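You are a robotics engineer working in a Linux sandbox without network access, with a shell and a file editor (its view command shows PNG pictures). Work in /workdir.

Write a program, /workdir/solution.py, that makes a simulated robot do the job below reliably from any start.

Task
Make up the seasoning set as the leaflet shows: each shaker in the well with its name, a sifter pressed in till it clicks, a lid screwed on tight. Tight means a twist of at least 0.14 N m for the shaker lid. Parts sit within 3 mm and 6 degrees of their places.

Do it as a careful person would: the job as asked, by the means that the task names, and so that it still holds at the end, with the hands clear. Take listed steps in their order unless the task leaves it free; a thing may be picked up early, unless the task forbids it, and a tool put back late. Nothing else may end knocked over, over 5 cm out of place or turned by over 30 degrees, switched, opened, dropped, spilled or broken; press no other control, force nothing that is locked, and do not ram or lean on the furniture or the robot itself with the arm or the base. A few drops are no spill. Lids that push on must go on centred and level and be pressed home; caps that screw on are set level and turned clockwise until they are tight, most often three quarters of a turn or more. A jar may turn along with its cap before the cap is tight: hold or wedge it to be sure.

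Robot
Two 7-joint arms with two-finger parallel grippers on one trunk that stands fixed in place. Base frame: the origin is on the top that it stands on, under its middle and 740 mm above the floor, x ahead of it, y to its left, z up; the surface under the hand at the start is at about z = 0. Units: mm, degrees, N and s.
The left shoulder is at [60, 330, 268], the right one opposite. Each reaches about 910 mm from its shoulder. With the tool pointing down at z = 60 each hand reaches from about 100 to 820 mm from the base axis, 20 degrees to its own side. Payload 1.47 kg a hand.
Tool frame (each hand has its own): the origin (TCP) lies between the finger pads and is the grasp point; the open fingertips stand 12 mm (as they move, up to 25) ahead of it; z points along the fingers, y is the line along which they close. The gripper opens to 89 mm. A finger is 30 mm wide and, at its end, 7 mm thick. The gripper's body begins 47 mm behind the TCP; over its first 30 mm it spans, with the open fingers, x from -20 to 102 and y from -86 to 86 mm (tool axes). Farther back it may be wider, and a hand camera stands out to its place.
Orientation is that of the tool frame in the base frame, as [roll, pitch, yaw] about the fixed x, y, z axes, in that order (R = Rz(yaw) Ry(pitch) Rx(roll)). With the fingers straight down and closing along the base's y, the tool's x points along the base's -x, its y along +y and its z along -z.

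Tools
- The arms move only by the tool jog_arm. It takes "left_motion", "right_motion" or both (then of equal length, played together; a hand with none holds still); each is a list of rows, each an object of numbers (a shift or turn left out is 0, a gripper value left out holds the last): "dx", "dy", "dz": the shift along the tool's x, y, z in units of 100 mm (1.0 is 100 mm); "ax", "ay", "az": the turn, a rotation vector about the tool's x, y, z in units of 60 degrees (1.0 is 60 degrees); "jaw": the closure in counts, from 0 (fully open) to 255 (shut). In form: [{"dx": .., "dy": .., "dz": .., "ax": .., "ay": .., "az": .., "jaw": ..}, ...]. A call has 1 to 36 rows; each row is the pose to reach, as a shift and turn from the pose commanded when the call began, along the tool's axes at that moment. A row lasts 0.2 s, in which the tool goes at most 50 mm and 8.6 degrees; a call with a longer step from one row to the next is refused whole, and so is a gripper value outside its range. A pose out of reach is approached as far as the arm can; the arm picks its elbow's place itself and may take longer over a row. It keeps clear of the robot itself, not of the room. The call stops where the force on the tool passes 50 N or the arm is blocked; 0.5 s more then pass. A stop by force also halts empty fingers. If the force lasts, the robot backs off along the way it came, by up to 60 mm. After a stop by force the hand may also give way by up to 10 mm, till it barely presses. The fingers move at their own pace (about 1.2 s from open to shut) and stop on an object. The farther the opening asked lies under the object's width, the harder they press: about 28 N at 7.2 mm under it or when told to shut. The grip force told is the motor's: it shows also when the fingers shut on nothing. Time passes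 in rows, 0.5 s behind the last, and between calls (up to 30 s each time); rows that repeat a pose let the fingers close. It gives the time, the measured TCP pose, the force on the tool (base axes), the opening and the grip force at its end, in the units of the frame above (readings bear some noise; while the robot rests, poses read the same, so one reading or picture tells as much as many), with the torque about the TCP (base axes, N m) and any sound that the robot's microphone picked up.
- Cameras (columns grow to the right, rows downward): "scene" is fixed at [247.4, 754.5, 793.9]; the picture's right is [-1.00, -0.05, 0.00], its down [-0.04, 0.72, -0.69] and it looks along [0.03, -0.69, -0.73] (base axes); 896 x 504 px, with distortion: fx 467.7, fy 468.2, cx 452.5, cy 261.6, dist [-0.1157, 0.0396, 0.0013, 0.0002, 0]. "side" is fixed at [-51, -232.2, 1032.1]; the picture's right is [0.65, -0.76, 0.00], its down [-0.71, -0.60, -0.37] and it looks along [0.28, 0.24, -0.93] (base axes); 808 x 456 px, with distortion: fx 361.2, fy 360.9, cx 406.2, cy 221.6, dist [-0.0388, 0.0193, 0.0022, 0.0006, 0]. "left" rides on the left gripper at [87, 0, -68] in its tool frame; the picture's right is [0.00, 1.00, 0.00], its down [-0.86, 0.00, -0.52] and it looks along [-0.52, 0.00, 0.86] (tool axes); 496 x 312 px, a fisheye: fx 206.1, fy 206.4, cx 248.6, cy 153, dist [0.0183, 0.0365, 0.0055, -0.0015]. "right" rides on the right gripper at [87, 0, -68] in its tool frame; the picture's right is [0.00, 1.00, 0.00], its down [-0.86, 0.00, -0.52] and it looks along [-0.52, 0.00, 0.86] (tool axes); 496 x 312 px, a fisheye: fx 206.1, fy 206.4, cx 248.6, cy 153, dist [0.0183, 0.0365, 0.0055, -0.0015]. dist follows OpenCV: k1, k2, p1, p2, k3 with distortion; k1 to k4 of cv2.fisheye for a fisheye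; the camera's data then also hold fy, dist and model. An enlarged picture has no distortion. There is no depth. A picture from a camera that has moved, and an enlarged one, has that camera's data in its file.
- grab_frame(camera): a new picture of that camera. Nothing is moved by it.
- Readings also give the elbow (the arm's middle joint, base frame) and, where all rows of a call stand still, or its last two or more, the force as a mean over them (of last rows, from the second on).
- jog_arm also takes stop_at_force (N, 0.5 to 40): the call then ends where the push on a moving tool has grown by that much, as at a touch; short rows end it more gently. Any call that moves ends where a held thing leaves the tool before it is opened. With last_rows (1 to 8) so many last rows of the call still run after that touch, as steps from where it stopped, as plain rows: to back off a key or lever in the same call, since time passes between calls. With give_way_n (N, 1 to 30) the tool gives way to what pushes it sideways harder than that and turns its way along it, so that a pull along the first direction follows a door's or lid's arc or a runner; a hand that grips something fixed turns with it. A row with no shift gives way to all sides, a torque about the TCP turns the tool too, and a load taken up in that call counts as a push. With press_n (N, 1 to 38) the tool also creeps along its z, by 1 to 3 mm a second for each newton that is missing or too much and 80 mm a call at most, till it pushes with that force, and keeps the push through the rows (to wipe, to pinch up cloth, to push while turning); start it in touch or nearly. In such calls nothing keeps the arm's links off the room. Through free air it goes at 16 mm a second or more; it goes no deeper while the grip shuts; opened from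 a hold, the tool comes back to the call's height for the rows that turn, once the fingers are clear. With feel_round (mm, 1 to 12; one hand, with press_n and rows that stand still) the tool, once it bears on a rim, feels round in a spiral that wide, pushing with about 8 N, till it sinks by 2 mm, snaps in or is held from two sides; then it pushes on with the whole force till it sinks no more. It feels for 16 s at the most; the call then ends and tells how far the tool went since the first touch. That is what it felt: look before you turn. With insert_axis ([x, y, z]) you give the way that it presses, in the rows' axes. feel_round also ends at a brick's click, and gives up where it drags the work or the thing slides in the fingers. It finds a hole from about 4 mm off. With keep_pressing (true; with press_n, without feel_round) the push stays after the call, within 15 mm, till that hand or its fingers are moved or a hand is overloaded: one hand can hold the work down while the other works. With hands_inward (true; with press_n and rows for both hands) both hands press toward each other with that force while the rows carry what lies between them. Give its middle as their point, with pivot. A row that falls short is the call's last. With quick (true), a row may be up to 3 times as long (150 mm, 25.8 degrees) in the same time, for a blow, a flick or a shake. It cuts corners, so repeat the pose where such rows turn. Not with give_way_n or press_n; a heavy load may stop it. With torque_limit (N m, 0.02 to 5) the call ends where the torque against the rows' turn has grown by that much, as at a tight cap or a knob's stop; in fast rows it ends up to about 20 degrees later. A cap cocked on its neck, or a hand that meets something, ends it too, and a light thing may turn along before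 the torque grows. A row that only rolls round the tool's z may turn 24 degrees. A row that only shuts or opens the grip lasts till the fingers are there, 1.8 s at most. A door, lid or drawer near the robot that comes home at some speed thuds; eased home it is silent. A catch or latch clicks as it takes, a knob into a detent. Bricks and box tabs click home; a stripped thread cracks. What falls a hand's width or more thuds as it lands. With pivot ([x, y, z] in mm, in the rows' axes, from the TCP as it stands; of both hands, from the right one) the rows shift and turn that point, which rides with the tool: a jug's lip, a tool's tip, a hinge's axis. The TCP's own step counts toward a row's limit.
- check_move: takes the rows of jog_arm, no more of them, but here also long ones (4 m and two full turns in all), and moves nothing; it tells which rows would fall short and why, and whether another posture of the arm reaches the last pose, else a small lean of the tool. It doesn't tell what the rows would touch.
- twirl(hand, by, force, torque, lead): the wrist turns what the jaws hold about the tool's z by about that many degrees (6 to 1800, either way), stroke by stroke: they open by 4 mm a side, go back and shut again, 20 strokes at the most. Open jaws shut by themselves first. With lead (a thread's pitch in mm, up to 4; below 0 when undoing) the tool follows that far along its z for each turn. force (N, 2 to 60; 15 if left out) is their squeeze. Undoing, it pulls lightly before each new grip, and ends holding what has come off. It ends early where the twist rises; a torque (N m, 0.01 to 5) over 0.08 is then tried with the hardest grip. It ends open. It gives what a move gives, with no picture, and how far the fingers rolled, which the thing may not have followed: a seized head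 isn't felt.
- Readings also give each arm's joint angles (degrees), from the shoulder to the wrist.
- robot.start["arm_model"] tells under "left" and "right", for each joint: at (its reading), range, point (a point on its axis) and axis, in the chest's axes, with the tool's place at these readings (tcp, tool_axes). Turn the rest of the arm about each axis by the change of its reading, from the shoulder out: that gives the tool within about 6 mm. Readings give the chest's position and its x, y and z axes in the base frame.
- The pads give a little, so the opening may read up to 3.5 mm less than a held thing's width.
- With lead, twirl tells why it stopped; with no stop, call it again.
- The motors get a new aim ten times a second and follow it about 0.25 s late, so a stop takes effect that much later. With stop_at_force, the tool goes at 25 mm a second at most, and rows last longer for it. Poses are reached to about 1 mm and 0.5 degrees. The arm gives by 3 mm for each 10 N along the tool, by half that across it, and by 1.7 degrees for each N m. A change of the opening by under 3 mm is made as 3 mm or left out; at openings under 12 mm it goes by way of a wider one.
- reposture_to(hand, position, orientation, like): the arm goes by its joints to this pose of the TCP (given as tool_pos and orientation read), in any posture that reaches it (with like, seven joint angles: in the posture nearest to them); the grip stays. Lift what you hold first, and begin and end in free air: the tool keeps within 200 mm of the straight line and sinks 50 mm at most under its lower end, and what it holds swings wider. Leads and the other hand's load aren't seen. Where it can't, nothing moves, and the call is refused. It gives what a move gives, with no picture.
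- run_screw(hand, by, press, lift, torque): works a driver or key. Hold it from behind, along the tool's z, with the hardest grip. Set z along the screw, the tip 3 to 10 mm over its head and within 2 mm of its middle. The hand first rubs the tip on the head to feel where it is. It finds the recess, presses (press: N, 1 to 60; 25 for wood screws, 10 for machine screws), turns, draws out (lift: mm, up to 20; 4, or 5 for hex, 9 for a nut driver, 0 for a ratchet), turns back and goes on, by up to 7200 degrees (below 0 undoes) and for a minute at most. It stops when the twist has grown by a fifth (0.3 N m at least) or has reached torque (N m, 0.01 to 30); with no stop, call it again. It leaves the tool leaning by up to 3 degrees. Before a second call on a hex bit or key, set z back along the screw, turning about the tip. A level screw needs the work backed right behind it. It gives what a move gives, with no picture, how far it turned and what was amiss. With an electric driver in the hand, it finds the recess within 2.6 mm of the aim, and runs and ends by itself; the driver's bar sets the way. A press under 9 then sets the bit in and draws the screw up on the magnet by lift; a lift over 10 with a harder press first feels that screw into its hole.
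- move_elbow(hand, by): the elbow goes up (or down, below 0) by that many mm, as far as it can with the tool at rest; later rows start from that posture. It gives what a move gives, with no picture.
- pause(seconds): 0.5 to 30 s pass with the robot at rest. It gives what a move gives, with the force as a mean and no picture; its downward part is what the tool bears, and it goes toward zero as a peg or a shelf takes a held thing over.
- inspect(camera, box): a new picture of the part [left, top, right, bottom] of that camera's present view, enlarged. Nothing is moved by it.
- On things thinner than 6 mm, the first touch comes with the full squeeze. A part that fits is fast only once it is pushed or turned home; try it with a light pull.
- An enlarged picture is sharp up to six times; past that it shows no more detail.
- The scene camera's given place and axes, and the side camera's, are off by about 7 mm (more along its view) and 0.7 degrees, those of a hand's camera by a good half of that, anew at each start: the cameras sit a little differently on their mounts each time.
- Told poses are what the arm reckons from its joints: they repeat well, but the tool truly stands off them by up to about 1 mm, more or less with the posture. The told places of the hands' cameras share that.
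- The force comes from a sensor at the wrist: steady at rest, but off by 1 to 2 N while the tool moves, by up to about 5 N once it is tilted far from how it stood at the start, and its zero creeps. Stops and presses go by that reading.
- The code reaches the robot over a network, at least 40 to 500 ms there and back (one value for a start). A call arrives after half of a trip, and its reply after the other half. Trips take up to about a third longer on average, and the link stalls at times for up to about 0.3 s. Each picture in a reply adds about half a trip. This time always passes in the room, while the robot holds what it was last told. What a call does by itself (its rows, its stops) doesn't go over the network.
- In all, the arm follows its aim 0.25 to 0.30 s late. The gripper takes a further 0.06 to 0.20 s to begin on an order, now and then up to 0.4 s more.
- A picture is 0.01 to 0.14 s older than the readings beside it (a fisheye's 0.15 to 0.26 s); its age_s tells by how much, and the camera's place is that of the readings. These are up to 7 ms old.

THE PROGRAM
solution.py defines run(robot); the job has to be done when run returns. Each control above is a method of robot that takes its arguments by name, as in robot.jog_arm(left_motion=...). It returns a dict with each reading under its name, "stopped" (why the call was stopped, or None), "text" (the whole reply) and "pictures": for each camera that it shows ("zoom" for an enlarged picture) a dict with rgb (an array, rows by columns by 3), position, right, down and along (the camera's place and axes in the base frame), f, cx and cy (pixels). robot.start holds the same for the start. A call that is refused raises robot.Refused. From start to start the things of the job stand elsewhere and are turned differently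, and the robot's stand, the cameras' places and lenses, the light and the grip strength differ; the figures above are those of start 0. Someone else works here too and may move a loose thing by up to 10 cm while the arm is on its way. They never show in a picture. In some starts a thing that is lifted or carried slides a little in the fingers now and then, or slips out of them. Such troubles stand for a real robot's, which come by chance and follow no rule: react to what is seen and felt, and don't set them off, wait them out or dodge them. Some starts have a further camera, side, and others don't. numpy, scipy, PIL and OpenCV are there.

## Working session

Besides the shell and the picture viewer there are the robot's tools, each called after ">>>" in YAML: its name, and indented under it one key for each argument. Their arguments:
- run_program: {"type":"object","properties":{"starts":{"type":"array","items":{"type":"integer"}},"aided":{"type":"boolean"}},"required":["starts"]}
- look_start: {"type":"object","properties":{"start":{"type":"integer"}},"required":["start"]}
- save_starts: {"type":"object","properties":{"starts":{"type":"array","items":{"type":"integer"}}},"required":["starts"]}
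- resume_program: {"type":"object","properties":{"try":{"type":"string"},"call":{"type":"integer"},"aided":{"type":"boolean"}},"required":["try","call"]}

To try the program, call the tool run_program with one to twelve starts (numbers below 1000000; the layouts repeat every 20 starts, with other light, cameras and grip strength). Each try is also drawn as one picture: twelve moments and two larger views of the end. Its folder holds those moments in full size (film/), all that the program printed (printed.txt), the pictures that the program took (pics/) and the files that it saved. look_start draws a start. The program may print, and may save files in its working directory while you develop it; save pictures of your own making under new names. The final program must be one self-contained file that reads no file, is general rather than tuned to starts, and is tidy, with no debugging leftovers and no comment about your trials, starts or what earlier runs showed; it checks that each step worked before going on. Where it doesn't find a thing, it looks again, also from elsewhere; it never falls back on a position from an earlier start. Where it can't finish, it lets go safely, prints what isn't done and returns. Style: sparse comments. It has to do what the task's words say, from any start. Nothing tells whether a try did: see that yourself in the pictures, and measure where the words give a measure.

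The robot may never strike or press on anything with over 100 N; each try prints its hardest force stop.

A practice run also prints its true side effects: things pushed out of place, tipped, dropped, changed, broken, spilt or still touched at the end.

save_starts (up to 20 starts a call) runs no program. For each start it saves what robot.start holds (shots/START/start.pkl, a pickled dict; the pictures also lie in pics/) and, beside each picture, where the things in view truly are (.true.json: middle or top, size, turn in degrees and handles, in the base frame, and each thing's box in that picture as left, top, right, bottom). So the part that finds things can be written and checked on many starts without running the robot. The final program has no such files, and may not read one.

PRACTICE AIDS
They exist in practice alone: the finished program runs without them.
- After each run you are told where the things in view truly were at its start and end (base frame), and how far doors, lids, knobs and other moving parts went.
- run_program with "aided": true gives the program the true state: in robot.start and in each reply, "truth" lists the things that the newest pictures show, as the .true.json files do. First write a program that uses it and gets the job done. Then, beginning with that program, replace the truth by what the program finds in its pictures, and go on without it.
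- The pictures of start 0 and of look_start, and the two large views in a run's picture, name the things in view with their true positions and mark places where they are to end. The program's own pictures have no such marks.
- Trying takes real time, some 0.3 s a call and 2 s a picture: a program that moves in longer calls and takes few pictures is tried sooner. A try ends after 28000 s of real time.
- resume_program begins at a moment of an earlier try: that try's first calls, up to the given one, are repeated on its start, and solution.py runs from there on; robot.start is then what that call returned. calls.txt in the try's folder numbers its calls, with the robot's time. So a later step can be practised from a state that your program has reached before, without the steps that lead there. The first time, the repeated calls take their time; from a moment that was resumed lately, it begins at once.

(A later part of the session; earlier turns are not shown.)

```bash
cd /workdir/dev && cat p4_find.py p5_plan.py
```

```text
# ---------------------------------------------------------------- finding things

def turns_of(*steps):
    """Turns for pairs of a tilt and the step between the directions to which a thing leans."""
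    return np.array([yawed(a) @ rv([0, tilt, 0]) for tilt, step in steps for a in np.arange(0, 360 if tilt else 90, step)])


def peaks(borders, views, places, turns, heights, blur, count, apart):
    """The best poses, some way apart, out of all places and turns."""
    score = np.stack([agreement(borders, views, np.c_[places, np.full(len(places), z)], np.tile(R, (len(places), 1, 1)), blur)
                      for R, z in zip(turns, heights)], 1)
    best, found = score.max(1), []
    while len(found) < count and best.max() > -np.inf:
        k = best.argmax()
        turn = score[k].argmax()
        found.append((at_height(places[k], heights[turn]), turns[turn]))
        best[np.linalg.norm(places - places[k], axis=1) < apart] = -np.inf
    return found


def grid(low, high, step):
    return np.stack(np.meshgrid(*(np.arange(a, b + 1, step) for a, b in zip(low, high))), -1).reshape(-1, 2).astype(float)


def find_large(kind, views, low, high):
    """The block, a board or the leaflet, somewhere between two corners."""
    lean = rv([-LEAFLET_LEAN * (kind == 'leaflet'), 0, 0])
    yaws = np.arange(0, 90, 7.5) if 'board' in kind else np.arange(-135, -44, 5)
    turns, height = rz(np.radians(yaws)) @ lean, SIZE[kind][2] / 2 * lean[2, 2]
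    borders = BORDERS[kind][::len(BORDERS[kind]) // 40]
    tries = [search(Thing(kind, p, R), views, (8, 8, 0, 0, 0, 3), (12, 8, 6, 4, 3), count=120)
             for p, R in peaks(borders, views, grid(low, high, 14), turns, [height] * len(turns), 12, 3, 30)]
    if tries:
        return fit(max(tries, key=lambda t: t.score), views, (6, 6, 0, 0, 0, 3), (4, 3))


def settle_shaker(shaker, views):
    shaker = search(shaker, views, (4, 4, 4, 9, 9, 9), (5, 4, 3.5, 3, 2.5), BORDERS['shaker'][::2], 150)
    return search(shaker, views, (1.5, 1.5, 1.5, 4, 4, 4), (2.5, 2, 1.5, 1.5), count=120)


def liveliest(views, places, share):
    """The places around which the pictures look least like plain wood."""
    ball = 20 * unit(lattice((-1, -1, -1), (1, 1, 1), 1)) + np.c_[places, np.full(len(places), 40)][:, None]
    spread = np.array([sample(view.tinted, view.project(ball), 2 * view.scale(ball.mean((0, 1))))[..., 1].std(1) for view in views])
    mean = np.nansum(spread, 0) / (np.isfinite(spread).sum(0) + 0.3)
    return places[mean >= np.quantile(mean, 1 - share)]


def distinct(things, least, apart):
    kept = []
    for thing in sorted(things, key=lambda t: -t.score):
        if thing.score > least and all(np.linalg.norm(thing.p - other.p) > apart for other in kept):
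            kept.append(thing)
    return kept


def find_shakers(views, places, count):
    turns = turns_of((0, 18), (25, 60), (50, 40), (72, 30), (90, 20), (180, 30))
    heights = np.abs(turns[:, 2, ::2]) @ (21, 36) + np.where(turns[:, 2, 2] > 0.9, 8, 2)
    broad = BORDERS['shaker'][BORDERS['shaker']['room'] > 2][::2]
    places = liveliest(views, places, min(500 / len(places), 1))
    starts = peaks(broad, views, places, turns, heights, 5, count, 16)
    return distinct([settle_shaker(Thing('shaker', p, R), views) for p, R in starts], 0.15, 40)


def lettering(view, thing, middle, right, up, width, height):
    """The dark print in a field on a thing, cut to its extent; None where the field is not in sight."""
    u, v = np.meshgrid(np.linspace(-0.5, 0.5, 160), np.linspace(0.5, -0.5, 48))
    points = thing.place(middle + u[..., None] * width * np.array(right) + v[..., None] * height * np.array(up))
    if not view.sees(points).all():
        return None
    light = sample(view.tinted, view.project(points), 0.7)[..., 0]
    return cut(cv2.morphologyEx(light, cv2.MORPH_BLACKHAT, np.ones((23, 13))))


def cut(ink):
    ink = np.clip(ink / (np.percentile(ink, 95) + 1e-6), 0, 1)
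    rows = np.flatnonzero(np.percentile(ink, 85, 1) > 0.45)
    if len(rows) < 5:
        return np.zeros(64 * 12)
    ink = ink[rows[0]:rows[-1] + 1].astype(np.float32)
    columns = np.flatnonzero(ink.max(0) > 0.35)
    ink = cv2.resize(ink[:, columns[0]:columns[-1] + 1], (64, 12), interpolation=cv2.INTER_AREA)
    ink = cv2.GaussianBlur(ink, (0, 0), 0.9).ravel()
    return unit(ink - ink.mean())


def written(word):
    letters = [cv2.putText(np.zeros((90, 70), np.uint8), letter, (10, 70), cv2.FONT_HERSHEY_SIMPLEX, 2, 255, 8)
               for letter in word.upper()]
    return cut(np.hstack([np.pad(letter[:, letter.any(0)], ((0, 0), (3, 3))) for letter in letters]))


WORDS = np.array([written(word) for word in SPICES])


def read_label(shaker, views):
    """How like each spice's name the labels in sight are."""
    total, weight = np.zeros(len(SPICES)), 1e-6
    for view, turn in itertools.product(views, rz(np.arange(4) * np.pi / 2)):
        side = shaker.moved(shaker.p, shaker.R @ turn)
        shown = unit(view.position - side.place([21, 0, 4])) @ side.R[:, 0]
        ink = lettering(view, side, (21.2, 0, 4.15), (0, 1, 0), UP, 30.5, 9.5) if shown > 0.25 else None
        if ink is not None:
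            total, weight = total + shown ** 2 * WORDS @ ink, weight + shown ** 2
    return total / weight


def read_wells(block, views):
    """The number of the well for each spice."""
    inks = [[lettering(view, block, (x, -30, 15), (1, 0, 0), (0, 1, 0), 66, 22) for view in views] for x in WELL_X]
    likeness = [sum((WORDS @ ink for ink in well if ink is not None), np.zeros(len(SPICES))) for well in inks]
    return {SPICES[spice]: int(well) for well, spice in zip(*linear_sum_assignment(likeness, maximize=True))}


DISC = circle(0, 0, 0, 18.5, GREY, 7, 20)


def spun(sifter, views):
    """A sifter, turned so that its holes lie on those in the pictures."""
    R = sifter.R @ rz(np.radians(np.arange(0, 60, 3.0)))
    return sifter.moved(sifter.p, R[agreement(SIFTER_HOLES, views, np.tile(sifter.p, (len(R), 1)), R, 1.8).argmax()])


def settle_cap(cap, views):
    """Fits a lid or a sifter, whatever its tilt."""
    rim = BORDERS[cap.kind][:40] if cap.kind == 'sifter' else BORDERS['lid']
    turns = turns_of((0, 90), (22, 60), (42, 45))
    tops = cap.place([0, 0, cap.half[2]]) + np.c_[grid((-3, -3), (3, 3), 3), np.zeros(9)]
    p, R = (tops[:, None] - cap.half[2] * turns[:, :, 2]).reshape(-1, 3), np.tile(turns, (len(tops), 1, 1))
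    best = agreement(rim, views, p, R, 3).argmax()
    cap = search(cap.moved(p[best], R[best]), views, (2.5, 2.5, 3, 9, 9, 0), (4, 3, 2, 1.5, 1.5, 1), rim, 150)
    if cap.kind == 'sifter':
        cap = search(spun(cap, views), views, (1, 1, 1, 3, 3, 3), (1.8, 1.5, 1), count=120)
    return fit(cap, views, (3, 3, 3, 8, 8, 8), (1.5, 1))


def holes_show(sifter, views):
    """How much darker than the flange a sifter's holes look."""
    return agreement(SIFTER_HOLES, views, sifter.p[None], sifter.R[None], 1.8)[0]


def find_caps(views, places, count):
    found = []
    for top, _ in peaks(DISC, views, places, [np.eye(3)] * 3, (12, 21, 30), 6, count, 25):
        top = search(Thing('lid', top), views, (3, 3, 4, 0, 0, 0), (6, 4, 3), DISC, 100).p
        cap = settle_cap(Thing('sifter', top - UP * SIZE['sifter'][2] / 2), views)
        if holes_show(cap, views) < 0:
            cap = settle_cap(Thing('lid', top - UP * SIZE['lid'][2] / 2), views)
        cap.score = cap.match
        found.append(cap)
    return distinct([cap for cap in found if cap.tilt < 52], 0.33, 25)


def see_closely(thing, view, axes, spread):
    """Fits a thing that may lie well off its expected pose, from a few starts along the first of the axes."""
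    borders, found = CLOSE_BORDERS[thing.kind], []
    coarse = borders[borders['room'] >= 2]
    spin = np.array([0, 0, 0, 0, 0, 3 if thing.kind == 'sifter' else 0.3])
    for shift in (0, 1.5, -1.5):
        near = thing.moved(thing.p + shift * spread[0] * axes[:, 0])
        near = search(near, [view], spread, (3, 3, 2.5, 2, 1.5), coarse, 250, axes)
        near = spun(near, [view]) if thing.kind == 'sifter' else near
        near = search(near, [view], np.divide(spread, 3) + spin, (1.8, 1.5, 1, 0.7, 0.5), borders, 200, axes)
        far = near.place([0, 0, near.half[2]]) - near.half[0] * axes[:, 0]
        for turn in rv(np.outer(spread[4] * np.linspace(-1, 1, 9 if thing.kind == 'lid' else 3 if spread[4] else 1), axes[:, 1])):
            found.append(fit(near.moved(far + turn @ (near.p - far), turn @ near.R), [view], 2 * np.array(spread) + spin + 0.3,
                             (1, 0.6, 0.5, 0.4), borders=borders, axes=axes))
    return max(found, key=lambda t: t.match)


def see_held(held, view, axes):
    """Where a thing sits between the fingers, in which it may have slid or swung."""
    return see_closely(held, view, axes, (3, 1.2, 3, 0.3, 6, 0))
# ---------------------------------------------------------------- choosing poses

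Grasp = namedtuple('Grasp', 'arm load opening')

# Where the pads meet a thing: height over its middle, offset along the tool's x, depth behind the fingertips.
STRAIGHT_CONTACT = {'shaker': (10, 0, 12), 'sifter': (3.5, 0, 4), 'lid': (2.5, 0, 7.5)}
SLANTED_CONTACTS = {'shaker': ((10, 0, 12), (10, 0, 7), (0, 0, 12), (0, 0, 7)),
                    'sifter': ((3.5, 0, 3.5), (3.5, 8, 3), (3.5, -8, 3)), 'lid': ((3, 0, 6), (3, 8, 6), (3, -8, 6))}
APPROACH, LIFT, STEEPEST = 65.0, 45.0, 61.0
REGRASP, SECOND_REGRASP = 18.0, 55.0
TABLE = Thing('table', (300, 0, -50), size=(3000, 3000, 100))


def post(x, y, radius, low, high):
    return Thing('post', (x, y, (low + high) / 2), size=(2 * radius, 2 * radius, high - low))


def cheapest(options, more):
    """Yields (cost, option) by rising cost; options come with a first cost, and more adds the rest when needed."""
    heap = [(cost, k, False, option) for k, (cost, option) in enumerate(options)]
    heapq.heapify(heap)
    while heap and heap[0][0] < np.inf:
        cost, k, whole, option = heapq.heappop(heap)
        if whole:
            yield cost, option
        else:
            heapq.heappush(heap, (cost + more(*option), k, True, option))


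def squeeze(room, least, ample):
    """The cost of passing near something."""
    return np.inf if room < least else 8 * max((ample - room) / (ample - least), 0) ** 2


def holding(thing, load):
    """The tool's pose when it holds a thing that way."""
    R = thing.R @ load.R.T
    return thing.p - R @ load.p, R


def slant(R):
    return np.degrees(np.arccos(np.clip(-R[2, 2], -1, 1)))


def stood(load):
    """The held thing, set upright on the table by the least turn."""
    return load.moved(UP * load.half[2], rv(-lean_of(FLIP @ load.R[:, 2])) @ FLIP @ load.R)


@functools.cache
def loads(kind):
    """The ways to hold a thing, as its poses in the tool's frame, each with the cost of what has to follow."""
    found, width = [], SIZE[kind][1]
    for swing in range(-170, 181, 10) if kind == 'shaker' else range(-50, 51, 10):
        for height, aside, depth in SLANTED_CONTACTS[kind] if swing else [STRAIGHT_CONTACT[kind]]:
            R = ry(np.radians(swing)) @ FLIP
            load = Thing(kind, (aside, 0, tip_reach(width) - depth) - height * R[:, 2], R)
            p, R = holding(stood(load), load)
            stands = slant(R) < STEEPEST and gap(HAND_BODY @ R.T + p, [TABLE]) > 8
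            cost = 0 if not swing else (REGRASP if stands else SECOND_REGRASP) + abs(swing) / 20 - depth / 4 + 3
            found += [(cost, load.moved(load.p, load.R @ yawed(roll))) for roll in range(0, 360, 15 if kind in ROUND else 90)]
    return found


def grasps(thing, around, supports, well, dislike):
    """Ways to take a thing that is bound for a well, the best first; around holds each arm's obstacles."""
    def more(arm, load, opening):
        p, R = holding(thing, load)
        hand = hand_points(opening) @ R.T
        cost = squeeze(gap(hand_points(2 * thing.half[1]) @ R.T + p, supports), 1.5, 4.5)
        for point in (p, p - 0.5 * APPROACH * R[:, 2], p - APPROACH * R[:, 2], p + LIFT * UP):
            if cost < np.inf:
                cost += squeeze(gap(hand + point, around[arm]), 2.5, 12) / 2
        if cost < np.inf:
            cost += max(arm.chain.strain(p, R), arm.chain.strain(p - APPROACH * R[:, 2], R)) + dislike(arm, p, R)
        return cost

    options = []
    for arm in around:
        onward = min(arm.chain.strain(well, facing(heading)) for heading in (0, 90, -90))
        for cost, load in loads(thing.kind):
            lean = slant(holding(thing, load)[1])
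            if lean < STEEPEST:
                cost += (lean / 25) ** 2 + (0 if cost else min(onward, REGRASP))
                options += [(cost + extra, Grasp(arm, load, 2 * thing.half[1] + play)) for play, extra in ((20, 0), (9, 3))]
    return cheapest(options, more)


def viewpoints(arm, target, distance, obstacles, wish):
    """Poses from which the hand's camera looks at a thing; wish rates a heading."""
    def more(p, R):
        cost = arm.chain.strain(p, R)
        if cost < np.inf:
            hidden = np.any([t.hides(points, p + R @ CAMERA_AT) for t in obstacles if t.kind != 'post'], 0)
            cost += squeeze(gap(hand @ R.T + p, obstacles), CLEARANCE + 2, 35) + 20 * hidden.mean()
        return cost

    hand, points, options = hand_points(arm.width), target.outline(step=25), []
    points = points[points[:, 2] >= target.p[2]]
    for heading, pitch, further in itertools.product(range(-180, 180, 15), (0, -20, 20), (0, 50, 110)):
        R = facing(heading, pitch)
        p = target.p - R @ (CAMERA_AT + (distance + further) * CAMERA_AXES[2])
        options.append((wish(heading) + abs(pitch) / 5 + further / 20, (p, R)))
    return cheapest(options, more)


def resting_places(arm, boards, obstacles):
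    """Poses in which the held thing can be put down: upright if the grip allows it, else lying."""
    def more(thing):
        p, R = holding(thing, load)
        ends = (p, p - APPROACH * R[:, 2], p + LIFT * UP)
        cost = squeeze(gap(HAND_BODY @ R.T + p, [TABLE, *boards]), 5, 14)
        cost += sum(squeeze(gap(hand @ R.T + point, obstacles), 12, 30) for point in ends)
        return cost if cost == np.inf else cost + max(arm.chain.strain(point, R) for point in ends)

    load, hand = arm.load, hand_points(arm.width + 11)
    spots = grid((170, -330), (440, 560), 15)
    edge = np.min([box_distance(((spots - b.p[:2]) @ b.R[:2, :2]), b.half[:2]) for b in boards] + [np.full(len(spots), 99)], 0)
    spots = np.c_[spots, np.where(edge < 0, BOARD_TOP, 0)]
    room = np.min([t.distance(spots + 20 * UP) for t in obstacles], 0)
    cost = np.linalg.norm(spots[:, :2] - arm.p[:2], axis=1) / 80 + (np.clip(90 - room, 0, None) / 15) ** 2
    cost += np.clip(np.abs(np.linalg.norm((spots - arm.chain.shoulder)[:, :2], axis=1) - 430) - 130, 0, None) / 8
    options, upright = [], stood(load)
    lying = [] if load.kind in ROUND else [(SECOND_REGRASP, upright.moved(UP * load.half[0], rv([90, 0, 0]) @ yawed(roll)))
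                                           for roll in range(0, 360, 90)]
    for first, rest in [(0, upright)] + lying:
        lean = slant(holding(rest, load)[1])
        reach = np.abs(rest.outline()[:, :2]).max() + 14
        fits = np.flatnonzero((np.abs(edge) > reach) & (room > reach + 10))
        for k, yaw in itertools.product(fits[np.argsort(cost[fits])[:80:2]], range(0, 360, 30)):
            if lean < STEEPEST + 4:
                options.append((first + cost[k] + (lean / 25) ** 2, (rest.moved(spots[k] + rest.p, yawed(yaw) @ rest.R),)))
    return cheapest(options, more)
```

```bash
cd /workdir/dev && cat p6_job.py dbg.py
```

```text
# ---------------------------------------------------------------- the job

KINDS = ('shaker', 'sifter', 'lid')
SEAT = {'shaker': NECK_TOP - 36, 'sifter': SIFTER_TOP - 5.5, 'lid': LID_TOP - 10}  # heights of the middle, when home
ENTRY = {'shaker': 20.0, 'sifter': 7.0, 'lid': 16.0}  # how far over its seat a part first meets what takes it
SINK = {'shaker': 17.0, 'sifter': 2.2, 'lid': 6.0}  # how far past that it has to get while it is held
REST = {'left': ((330, 560, 300), 30), 'right': ((440, -300, 300), 20)}

# The survey: the camera's place and heading, with the hand high over everything.
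STATIONS = {'left': ((300, -30, -90), (460, 130, 0), (300, 230, -90), (460, 430, 0), (300, 620, 90)),
            'right': ((300, -380, -90), (480, -200, 0), (280, 50, 90))}
HALVES = ((90, 0, 270, 200), (226, 0, 406, 200))
SURVEY_HEIGHT = 295.0
AREAS = {'shaker': ((90, 110), (540, 680)), 'cap': ((0, -440), (520, 170))}


class Job:
    def __init__(self, robot):
        readings = dict(robot.start)
        self.left, self.right = self.arms = [Arm(robot, side, readings) for side in ('left', 'right')]
        self.fixtures = [post(0, 0, 56, 0, 110), post(0, 0, 30, 110, 1000), Thing('wall', (300, -590, 500), size=(2000, 200, 1000))]
        self.fixtures += [post(*arm.chain.shoulder[:2], 66, 0, 340) for arm in self.arms]
        self.unseen = [Thing('unseen', (650, 150, 135), size=(560, 1400, 270)), Thing('unseen', (300, 150, 50), size=(700, 1400, 100))]
        self.block, self.boards, self.wells = None, [], {}
        self.loose, self.lost = [], None
        self.stacks = {spice: [] for spice in SPICES}
        self.unsecured = None
        self.active = self.left
        self.failures = []  # the tool's poses for grasps that came to nothing
        self.misses = self.setbacks = 0

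    # ---- what is where

    def other(self, arm):
        return self.left if arm is self.right else self.right

    def seat(self, spice, kind):
        return Thing(kind, self.block.place([WELL_X[self.wells[spice]], WELL_Y, SEAT[kind] - self.block.half[2]]), self.block.R)

    def placed(self):
        return [self.seat(spice, kind) for spice, stack in self.stacks.items() for kind in stack]

    def obstacles(self, arm, but=None):
        other = self.other(arm)
        things = self.fixtures + self.unseen + self.loose
        things += [post(*other.chain.shoulder[:2], 122, 190, 340), post(*REST[other.side][0][:2], 110, 270, 700)]
        things += [] if self.block is None else [self.block, *self.placed()]
        return [t for t in things if t is not but]

    def note(self, things):
        """Takes things into the list of loose ones, unless something is known to be in their place."""
        for thing in things:
            if all(t.distance(thing.p) > (8 if t in self.loose else 0) for t in self.obstacles(self.left)):
                self.loose.append(thing)

    def waiting(self, kind):
        """The spices that are ready for a part of this kind."""
        return [spice for spice, stack in self.stacks.items() if len(stack) == KINDS.index(kind)]

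    # ---- moving and looking

    def park(self, arm):
        place, heading = REST[arm.side]
        if np.linalg.norm(arm.p - place) > 10:
            arm.travel(place, facing(heading), self.obstacles(arm) + self.boards + [TABLE])

    def go(self, arm, p, R, onward=()):
        self.park(self.other(arm))
        self.active = arm
        arm.travel(p, R, self.obstacles(arm) + self.boards + [TABLE], onward)

    def first_reached(self, options, reach):
        """Goes to the first of some options that the arm gets to."""
        reason = 'there is no pose for it'
        for _, option in itertools.islice(options, 12):
            try:
                reach(*option)
                return option
            except Slipped:
                raise
            except Trouble as trouble:
                reason = trouble
        raise Trouble(reason)

    def look(self, arm, target, distance, margin, wish):
        options = viewpoints(arm, target, distance, self.obstacles(arm, target) + [TABLE], wish)
        self.first_reached(options, lambda p, R: self.go(arm, p, R))
        return arm.picture(target.outline(margin))

    def look_round(self, arm, target, distance, margin):
        """Two pictures of a thing from different sides; after a setback they are taken from new ones."""
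        outward = bearing(target.p - arm.chain.shoulder) + (-45, 45, 0, -90, 90)[self.setbacks % 5]
        first = self.look(arm, target, distance, margin, lambda h: abs(wrap(h - outward)) / 20)
        before = heading_and_lean(arm.R)[0]
        return [first, self.look(arm, target, distance, margin, lambda h: abs(abs(wrap(h - before)) - 90) / 8)]

    def sweep(self, arm):
        views, shift = [], yawed(137 * self.setbacks)[:, 0] * 30 * bool(self.setbacks)
        for x, y, heading in STATIONS[arm.side]:
            R = facing(heading)
            try:
                self.go(arm, at_height((x, y, 0) + shift - R @ CAMERA_AT, SURVEY_HEIGHT), R)
                views += [arm.zoom(box) for box in HALVES]
            except Trouble as trouble:
                print('left out a viewpoint:', trouble)
        return views

    def study_block(self, arm):
        """Learns how the hand's camera sits, from pictures of the block."""
        headings = (90, 0, -90, -130, 50) if arm is self.left else (0, 90, 150, 140, -40)
        middle = Thing('middle', self.block.p + 15 * UP, self.block.R, (130, 100, 2))
        views = [self.look(arm, self.block if k < 3 else middle, 345 if k < 3 else 230, 16, lambda h: abs(wrap(h - heading)) / 10)
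                 for k, heading in enumerate(headings)]
        self.block = calibrate(arm, views, self.block)
        if self.block.match < 0.5:
            raise Trouble('the block is not seen clearly')
        return views

    def survey(self):
        left = self.sweep(self.left)
        self.block = find_large('block', left, (130, -50), (450, 320))
        leaflet = find_large('leaflet', left, (380, -100), (720, 420))
        if self.block is None or self.block.match < 0.1:
            raise Trouble('the block is not found')
        self.wells = read_wells(self.block, self.study_block(self.left))
        leaflet = fit(search(leaflet, left, (6, 6, 0, 0, 0, 2), (8, 6, 4, 3)), left, (6, 6, 0, 0, 0, 3), (4, 3))
        right = self.sweep(self.right)
        self.study_block(self.right)
        if leaflet.match > 0.3:
            behind = yawed(leaflet.yaw)
            self.unseen = [leaflet, Thing('wall', leaflet.p + behind @ (0, 200, 0), behind, (2000, 200, 2000))]
        boards = [find_large('shaker board', left, (130, 230), (470, 620)), find_large('lid board', right, (130, -370), (470, 0))]
        self.boards = [board for board in boards if board is not None and board.match > 0.2]
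        self.note(self.detect('shaker', left, AREAS['shaker'], 10)[:4])
        self.note(self.detect('cap', right, AREAS['cap'], 14)[:10])

    def detect(self, kind, views, area, count):
        places = grid(*area, 8 if kind == 'shaker' else 6)
        fixed = [t for t in self.fixtures + [self.block]]
        places = places[np.min([t.distance(np.c_[places, np.full(len(places), 10)]) for t in fixed], 0) > 8]
        return (find_shakers if kind == 'shaker' else find_caps)(views, places, count)

    def nearest_arm(self, point):
        return min(self.arms, key=lambda arm: abs(np.linalg.norm((point - arm.chain.shoulder)[:2]) - 430))

    def seek(self, kind, around):
        """Looks for a part round the place where it was lost, or else everywhere."""
        if around is not None:
            area = Thing('area', at_height(around, 20), size=(230, 230, 2))
            views = self.look_round(self.nearest_arm(area.p), area, 330, 20)
            self.note(self.detect(kind, views, (area.p[:2] - 130, area.p[:2] + 130), 8))
        else:
            views = self.sweep(self.left) + self.sweep(self.right)
            self.note(self.detect(kind, views, (AREAS['cap'][0], AREAS['shaker'][1]), 16))

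    def examine(self, arm, part):
        """Finds a part's pose exactly, and reads a shaker's name."""
        views = self.look_round(arm, part, 215, 20)
        self.loose.remove(part)
        found = self.detect(part.kind, views, (part.p[:2] - 16, part.p[:2] + 16), 3 if part.kind == 'shaker' else 1)
        found = [fit(t, views, (2, 2, 2, 4, 4, 4), blockers=self.loose + self.placed()) for t in found[:1]]
        if not found or found[0].match < 0.4:
            self.lost = part.p
            self.failures.append((part.p, np.eye(3)))
            raise Trouble(f'the {part.name} is not where it was seen')
        thing = found[0]
        if thing.tilt < (7 if thing.kind == 'lid' else 4):
            thing.R = yawed(thing.yaw)
            thing.p[2] = min((0, BOARD_TOP), key=lambda z: abs(thing.p[2] - thing.half[2] - z)) + thing.half[2]
            thing = fit(thing, views, (2, 2, 0.3, 0, 0, 2), (1.5, 1))
        self.loose = [t for t in self.loose if t.distance(thing.p) > 0] + [thing]
        if thing.kind != part.kind:
            raise Trouble(f'what seemed a {part.kind} is a {thing.kind}')
        if thing.kind == 'shaker':
            likeness = read_label(thing, views)
            thing.name = SPICES[likeness.argmax()]
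            if np.ptp(np.sort(likeness)[-2:]) < 0.15 or self.stacks[thing.name]:
                thing.name = thing.kind
                self.failures.append((part.p, np.eye(3)))
                raise Trouble('a shaker\'s label is not readable')
        return thing

    # ---- taking and putting down

    def destination(self, thing):
        return thing.name if thing.name in SPICES else self.waiting(thing.kind)[0]

    def grasps(self, thing):
        def dislike(arm, p, R):
            return 1.5 * (arm is not self.active) + sum(
                (4 + 8 * (np.linalg.norm(rotvec(R.T @ tried)) < 25)) * (np.linalg.norm(p - place) < 30) for place, tried in self.failures)

        well = at_height(self.seat(self.destination(thing), thing.kind).p, 100)
        return grasps(thing, {arm: self.obstacles(arm, thing) for arm in self.arms}, self.boards + [TABLE], well, dislike)

    def fetch(self, kind):
        """Takes the part of this kind that is easiest to get at."""
        def reach(arm, load, opening):
            p, R = holding(part, load)
            self.go(arm, p - APPROACH * R[:, 2], R, [(p, R)])
            arm.grip(opening)

        plans = [(*next(self.grasps(part), (999, None)), part) for part in self.loose if part.kind == kind]
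        _, plan, part = min(plans, key=lambda item: item[0])
        part = self.examine(plan.arm if plan else self.nearest_arm(part.p), part)
        arm, load, _ = self.first_reached(self.grasps(part), reach)
        self.loose.remove(part)
        self.lost = part.p
        view = arm.picture(part.outline(10))
        seen = search(part, [view], (1.5, 1.5, 0, 0, 0, 0), (3, 2, 1.5), count=100)
        seen = fit(seen, [view], (2, 2, 0.3, 0, 0, 0), (1.5, 1), self.loose)
        if seen.match < 0.3:
            self.failures.append(holding(part, load))
            raise Trouble(f'the {part.name} has been moved')
        self.take(arm, seen, load)
        self.lost, self.misses = None, 0 if part.tilt < 1 and slant(load.R) < 1 else np.inf
        arm.glide(arm.p + LIFT * UP)

    def take(self, arm, part, load):
        p, R = holding(part, load)
        back = p - APPROACH * R[:, 2]
        touched = arm.feel(p - 6 * R[:, 2], 6, 5) or arm.settle(p - 5 * R[:, 2], R) or arm.feel(p, 4)
        if np.linalg.norm(arm.p - p) < 4.5:
            if touched:
                arm.glide(arm.p - 2.5 * R[:, 2])
            opening = arm.width
            arm.grip(0)
            if -4 < arm.width - 2 * part.half[1] < 2.5:
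                arm.load = part.moved((part.p - arm.p) @ arm.R * (1, 0, 1), load.R)
                return
            arm.grip(opening)
        self.failures.append((p, R))
        arm.glide(back)
        raise Trouble(f'the fingers did not get round the {part.name}')

    def put_down(self, arm):
        """Sets the held part on a free place, from where it can be taken in a better way."""
        def promising(thing):
            cost = next(self.grasps(thing), (np.inf,))[0]
            return cost < (REGRASP if thing.tilt < 1 else SECOND_REGRASP)

        def reach(thing):
            p, R = holding(thing, arm.load)
            self.go(arm, p + LIFT * UP, R, [(p, R), (p - APPROACH * R[:, 2], R)])

        places = resting_places(arm, self.boards, self.obstacles(arm))
        thing, = self.first_reached((option for option in places if promising(*option[1])), reach)
        p, R = holding(thing, arm.load)
        if not arm.feel(p + 8 * UP, 4, 5):
            arm.feel(p - 12 * UP, 2.5, 1.5)
        thing.p[:2] = arm.held.p[:2]
        arm.release()
        self.loose.append(thing)
        arm.glide(arm.p - APPROACH * R[:, 2])

    # ---- fitting the parts

    def gauge_load(self, arm):
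        """Sees how the held part sits in the fingers."""
        held = see_held(arm.held, arm.picture(arm.held.outline(8)), arm.R)
        if held.match > 0.4:
            arm.load = held.moved((held.p - arm.p) @ arm.R, arm.R.T @ held.R)
        if held.match < 0.4 or slant(arm.load.R) > (12 if held.kind == 'shaker' else 7):
            self.misses = np.inf
            raise Trouble(f'the {held.name} does not sit well in the fingers')

    def gauge_seat(self, arm, spice, kind):
        """Sees where a part has to go."""
        seat = self.seat(spice, kind)
        if kind == 'shaker':
            view = arm.picture(seat.place(lattice((-100, -62, -16), (100, 38, -16), 50)))
            seen = search(self.block, [view], (2, 2, 0, 0, 0, 1), (5, 4, 3, 2), count=100)
            seen = fit(seen, [view], (3, 3, 1.5, 0.3, 0.3, 2), (2, 1.2, 0.8), [arm.held] + self.placed())
            seat = Thing(kind, seen.place([WELL_X[self.wells[spice]], WELL_Y, 15]) + UP * (SEAT[kind] - 30), yawed(seen.yaw))
        else:
            mark = Thing('neck', at_height(seat.p, NECK_TOP)) if kind == 'sifter' else self.seat(spice, 'sifter')
            seen = see_closely(mark, arm.picture(mark.outline(12)), arm.R, (2, 2, 0.5, 0, 0, 0))
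            seat.p += seen.p - mark.p
        if seen.match < 0.4:
            self.find_block(arm)
            raise Trouble(f'the place for the {spice} {kind} was not where it had been')
        self.block.p[:2] += (seat.p - self.seat(spice, kind).p)[:2]
        return seat

    def find_block(self, arm):
        area = Thing('area', self.block.p + 90 * UP, self.block.R, (400, 250, 2))
        views = self.look_round(arm, area, 330, 0)
        block = find_large('block', views, self.block.p[:2] - 120, self.block.p[:2] + 120)
        if block is not None and block.match > 0.3:
            self.block = block

    def insert(self, arm):
        """Lowers the held part into its well, or into or over its shaker's neck, and lets go of it."""
        kind, spice = arm.load.kind, self.destination(arm.load)
        seat, obstacles = self.seat(spice, kind), self.obstacles(arm)

        def poses(turn):
            p, R = holding(seat.moved(seat.p, yawed(turn) @ seat.R), arm.load)
            return [(p + (ENTRY[kind] + 25) * UP - 50 * R[:, 0], R), (p + (ENTRY[kind] + 8) * UP, R), (p + 6 * UP, R)]

        def more(turn):
            (beside, R), _, (home, _) = run = poses(turn)
            cost = max(arm.chain.strain(*pose) for pose in run) + 6 * abs(R[:, 0] @ seat.R[:, 0]) ** 2
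            cost += squeeze(gap(arm.shape() @ R.T + beside, obstacles), CLEARANCE, 22)
            cost += squeeze(gap(HAND_BODY @ R.T + home, obstacles), 8, 25)
            if kind == 'lid' and cost < np.inf:
                cost += max(arm.chain.roll(arm.chain.easiest(home, R)) - 40, 0) / 4
            return cost

        def reach(turn):
            beside, *onward = poses(turn)
            self.go(arm, *beside, onward)

        self.misses += 1
        self.first_reached(cheapest([(0, (turn,)) for turn in range(0, 360, 15 if kind in ROUND else 90)], more), reach)
        self.gauge_load(arm)
        seat, held = self.gauge_seat(arm, spice, kind), arm.held
        level = rv(-lean_of(held.R[:, 2])) @ held.R
        seat.R = level if kind in ROUND else yawed(held.yaw + wrap(seat.yaw - held.yaw, 90))
        p, R = holding(seat, arm.load)
        entry = p + ENTRY[kind] * UP
        arm.glide(entry + 9 * UP, R)
        arm.feel(entry + 3 * UP, 4)
        arm.settle(entry + 3 * UP, R)
        arm.heard = ''
        arm.feel(p - 3 * UP, 3.5, 1.5)
        if entry[2] - arm.p[2] < SINK[kind]:
            arm.glide(entry + 20 * UP)
            raise Trouble(f'the {held.name} did not go in')
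        arm.release()
        self.stacks[spice].append(kind)
        if kind == 'shaker':
            arm.glide(arm.p + APPROACH * UP)
        else:
            self.unsecured = (arm, spice, seat)

    def press_sifter(self, arm, spice, seat):
        top = seat.p + UP * (seat.half[2] + tip_reach(0))
        R = facing(heading_and_lean(arm.R)[0])
        arm.glide(top + 14 * UP, R)
        arm.grip(0)
        arm.settle(top + 8 * UP, R)
        arm.feel(top - 2 * UP, 4, 1.5)
        for force in (18, 26, 34):
            if not re.search('snap|click', arm.heard):
                arm.jog([{}] * 5, press_n=force)
        clicked = re.search('snap|click', arm.heard)
        arm.glide(top + 30 * UP, R)
        arm.grip(54)
        if not clicked:
            raise Trouble(f'the {spice} sifter did not click')

    def screw_lid(self, arm, spice, seat):
        rolled = 0.0
        for _ in range(2):
            text = arm.call('twirl', hand=arm.side, by=720, force=20, torque=LID_TORQUE, lead=THREAD_PITCH)['text']
            rolled += sum(map(float, re.findall(r'fingers rolled: (-?[\d.]+)', text)))
            tight = 'rose to the torque' in text
            if tight:
                break
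        arm.glide(arm.p + 45 * UP)
        if not tight or rolled < 270:
            raise Trouble(f'the {spice} lid did not come tight')

    # ---- the whole

    def advance(self, kind):
        """Does the next piece of work on the parts of one kind."""
        arm = next((arm for arm in self.arms if arm.load is not None), None)
        if self.unsecured:
            work, self.unsecured = self.unsecured, None
            (self.press_sifter if kind == 'sifter' else self.screw_lid)(*work)
        elif arm:
            (self.insert if self.misses < 4 else self.put_down)(arm)
        elif self.lost is not None or not any(part.kind == kind for part in self.loose):
            around, self.lost = self.lost, None
            self.seek(kind, around)
        else:
            self.fetch(kind)

    def make_up(self):
        self.survey()
        for kind in KINDS:
            for _ in range(45):
                if not self.waiting(kind) and not self.unsecured:
                    break
                try:
                    self.advance(kind)
                except Trouble as trouble:
                    print(trouble.args[0])
                    self.setbacks += 1
                    if isinstance(trouble, Slipped):
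                        self.lost = trouble.args[1].p

    def finish(self):
        for arm in self.arms:
            try:
                if arm.load is not None:
                    self.put_down(arm)
                self.park(arm)
            except Trouble as trouble:
                print(trouble.args[0])
        for spice, stack in self.stacks.items():
            for kind in KINDS[len(stack):]:
                print(f'not done: the {spice} {kind}')


def run(robot):
    job = Job(robot)
    try:
        job.make_up()
    except Trouble as trouble:
        print(trouble.args[0])
    job.finish()


# ======== debugging (not part of the program)
import pickle as _pickle, time as _time, traceback as _tb, sys as _sys
np.set_printoptions(precision=1, suppress=True, linewidth=200)
_LOG = []; _T0 = _time.time(); _J = []
_NAMES = {'lid': 'shaker lid'}
def _truth(job, thing):
    th = job.left.readings.get('truth') or []
    c = [t for t in th if t['name'].endswith(_NAMES.get(thing.kind, thing.kind))]
    if not c: return ''
    t = min(c, key=lambda t: np.linalg.norm(t['centre'] - thing.p))
    return ' | truth %s d=%s tilt %s yaw %s' % (t['name'], thing.p - t['centre'], t['tilt'], t['yaw'])
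def _say(t): return '%s %s tilt %.1f yaw %.1f s%.2f m%.2f' % (t.name, t.p, t.tilt, t.yaw, t.score, t.match)
_call = Arm.call
def _logged(self, control, **a):
    where = [f.name for f in _tb.extract_stack()[:-1]]
    where = '/'.join(w for w in where[where.index('_main') + 2:] if w not in ('make_up', 'advance', 'first_reached', '<lambda>', 'reach', 'jog', 'line', 'wrapped', '<listcomp>'))
    load = None if self.load is None else (self.load.kind, self.load.p.copy(), self.load.R.copy())
    try:
        r = _call(self, control, **a)
    except Trouble as e:
        print('   !!', where, control, str(e.args[0])[:300]); raise
    finally:
        _LOG.append(dict(where=where, control=control, side=self.side, p=self.p, R=self.R, width=self.width, q=self.joints, load=load, mount=self.mount.copy(),
                         t=self.readings['time'], force=self.readings[self.side + '_wrist_force'], stopped=self.readings['stopped'], truth=self.readings.get('truth'), text=self.readings['text'],
                         args=a, picture=self.readings['pictures'].get('zoom') if control == 'inspect' else None))
    extra = [l for l in r['text'].split('\n') if re.match('heard|fingers rolled|strokes|.*leant|.*hardest', l) and 'so far' not in l]
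    if (r['stopped'] and 'as much as was asked' not in r['stopped']) or extra: print('   #%d' % len(_LOG), where, control, self.p, 'w', self.width, (r['stopped'] or '')[:150], extra)
    return r
Arm.call = _logged
def _wrap(name, after):
    f = getattr(Job, name)
    def wrapped(self, *a, **k):
        t = _time.process_time(); r = f(self, *a, **k)
        print('#%d t%.0f cpu%.1f %s:' % (len(_LOG), self.left.readings['time'], _time.process_time() - t, name), after(self, r, *a)); return r
    setattr(Job, name, wrapped)
def _loadsay(arm): return 'load %s lean %s' % (arm.load.p, lean_of(FLIP @ arm.load.R[:, 2])[:2])
_wrap('survey', lambda j, r: '%s %s %s\n  ' % (j.wells, j.left.mount, j.right.mount) + '\n  '.join(_say(t) for t in [j.block] + j.unseen[:1] + j.boards + j.loose))
_wrap('examine', lambda j, r, arm, part: arm.side + ' ' + _say(r) + _truth(j, r))
_wrap('take', lambda j, r, arm, part, load: '%s p %s head %.0f slant %.0f w %.1f %s' % (arm.side, arm.p, heading_and_lean(arm.R)[0], slant(arm.R), arm.width, _loadsay(arm)))
_wrap('put_down', lambda j, r, arm: _say(j.loose[-1]) + ' slant %.0f' % slant(arm.R))
_wrap('seek', lambda j, r, kind, around: '%s %s\n  ' % (kind, around) + '\n  '.join(_say(t) for t in j.loose[-2:]))
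_wrap('gauge_load', lambda j, r, arm: _loadsay(arm) + _truth(j, arm.held))
_wrap('gauge_seat', lambda j, r, arm, spice, kind: '%s %s head %.0f' % (spice, r.p, heading_and_lean(arm.R)[0]))
_feel = Arm.feel
def _fl(self, p, force, step=2.0):
    r = _feel(self, p, force, step)
    if force == 3.5: print('   felt down to', self.held.p, 'short of goal', self.p - p, 'F', self.readings[self.side + '_wrist_force'], _truth(_J[0], self.held))
    return r
Arm.feel = _fl
_init = Job.__init__
def _ini(self, robot): _J.append(self); _init(self, robot)
Job.__init__ = _ini
_release = Arm.release
def _rel(self):
    print('   release at', self.held.p, 'F', self.readings[self.side + '_wrist_force']); _release(self)
_main = run
_main.__code__ = _main.__code__.replace(co_name='_main')
def run(robot):
    try: _main(robot)
    except Exception: _tb.print_exc(file=_sys.stdout)
    finally:
        _pickle.dump(dict(log=_LOG, start=dict(robot.start)), open('log.pkl', 'wb'))
        print('calls', len(_LOG), 'pictures', sum(e['picture'] is not None for e in _LOG), 'real', round(_time.time() - _T0), 'cpu', round(_time.process_time()))
```

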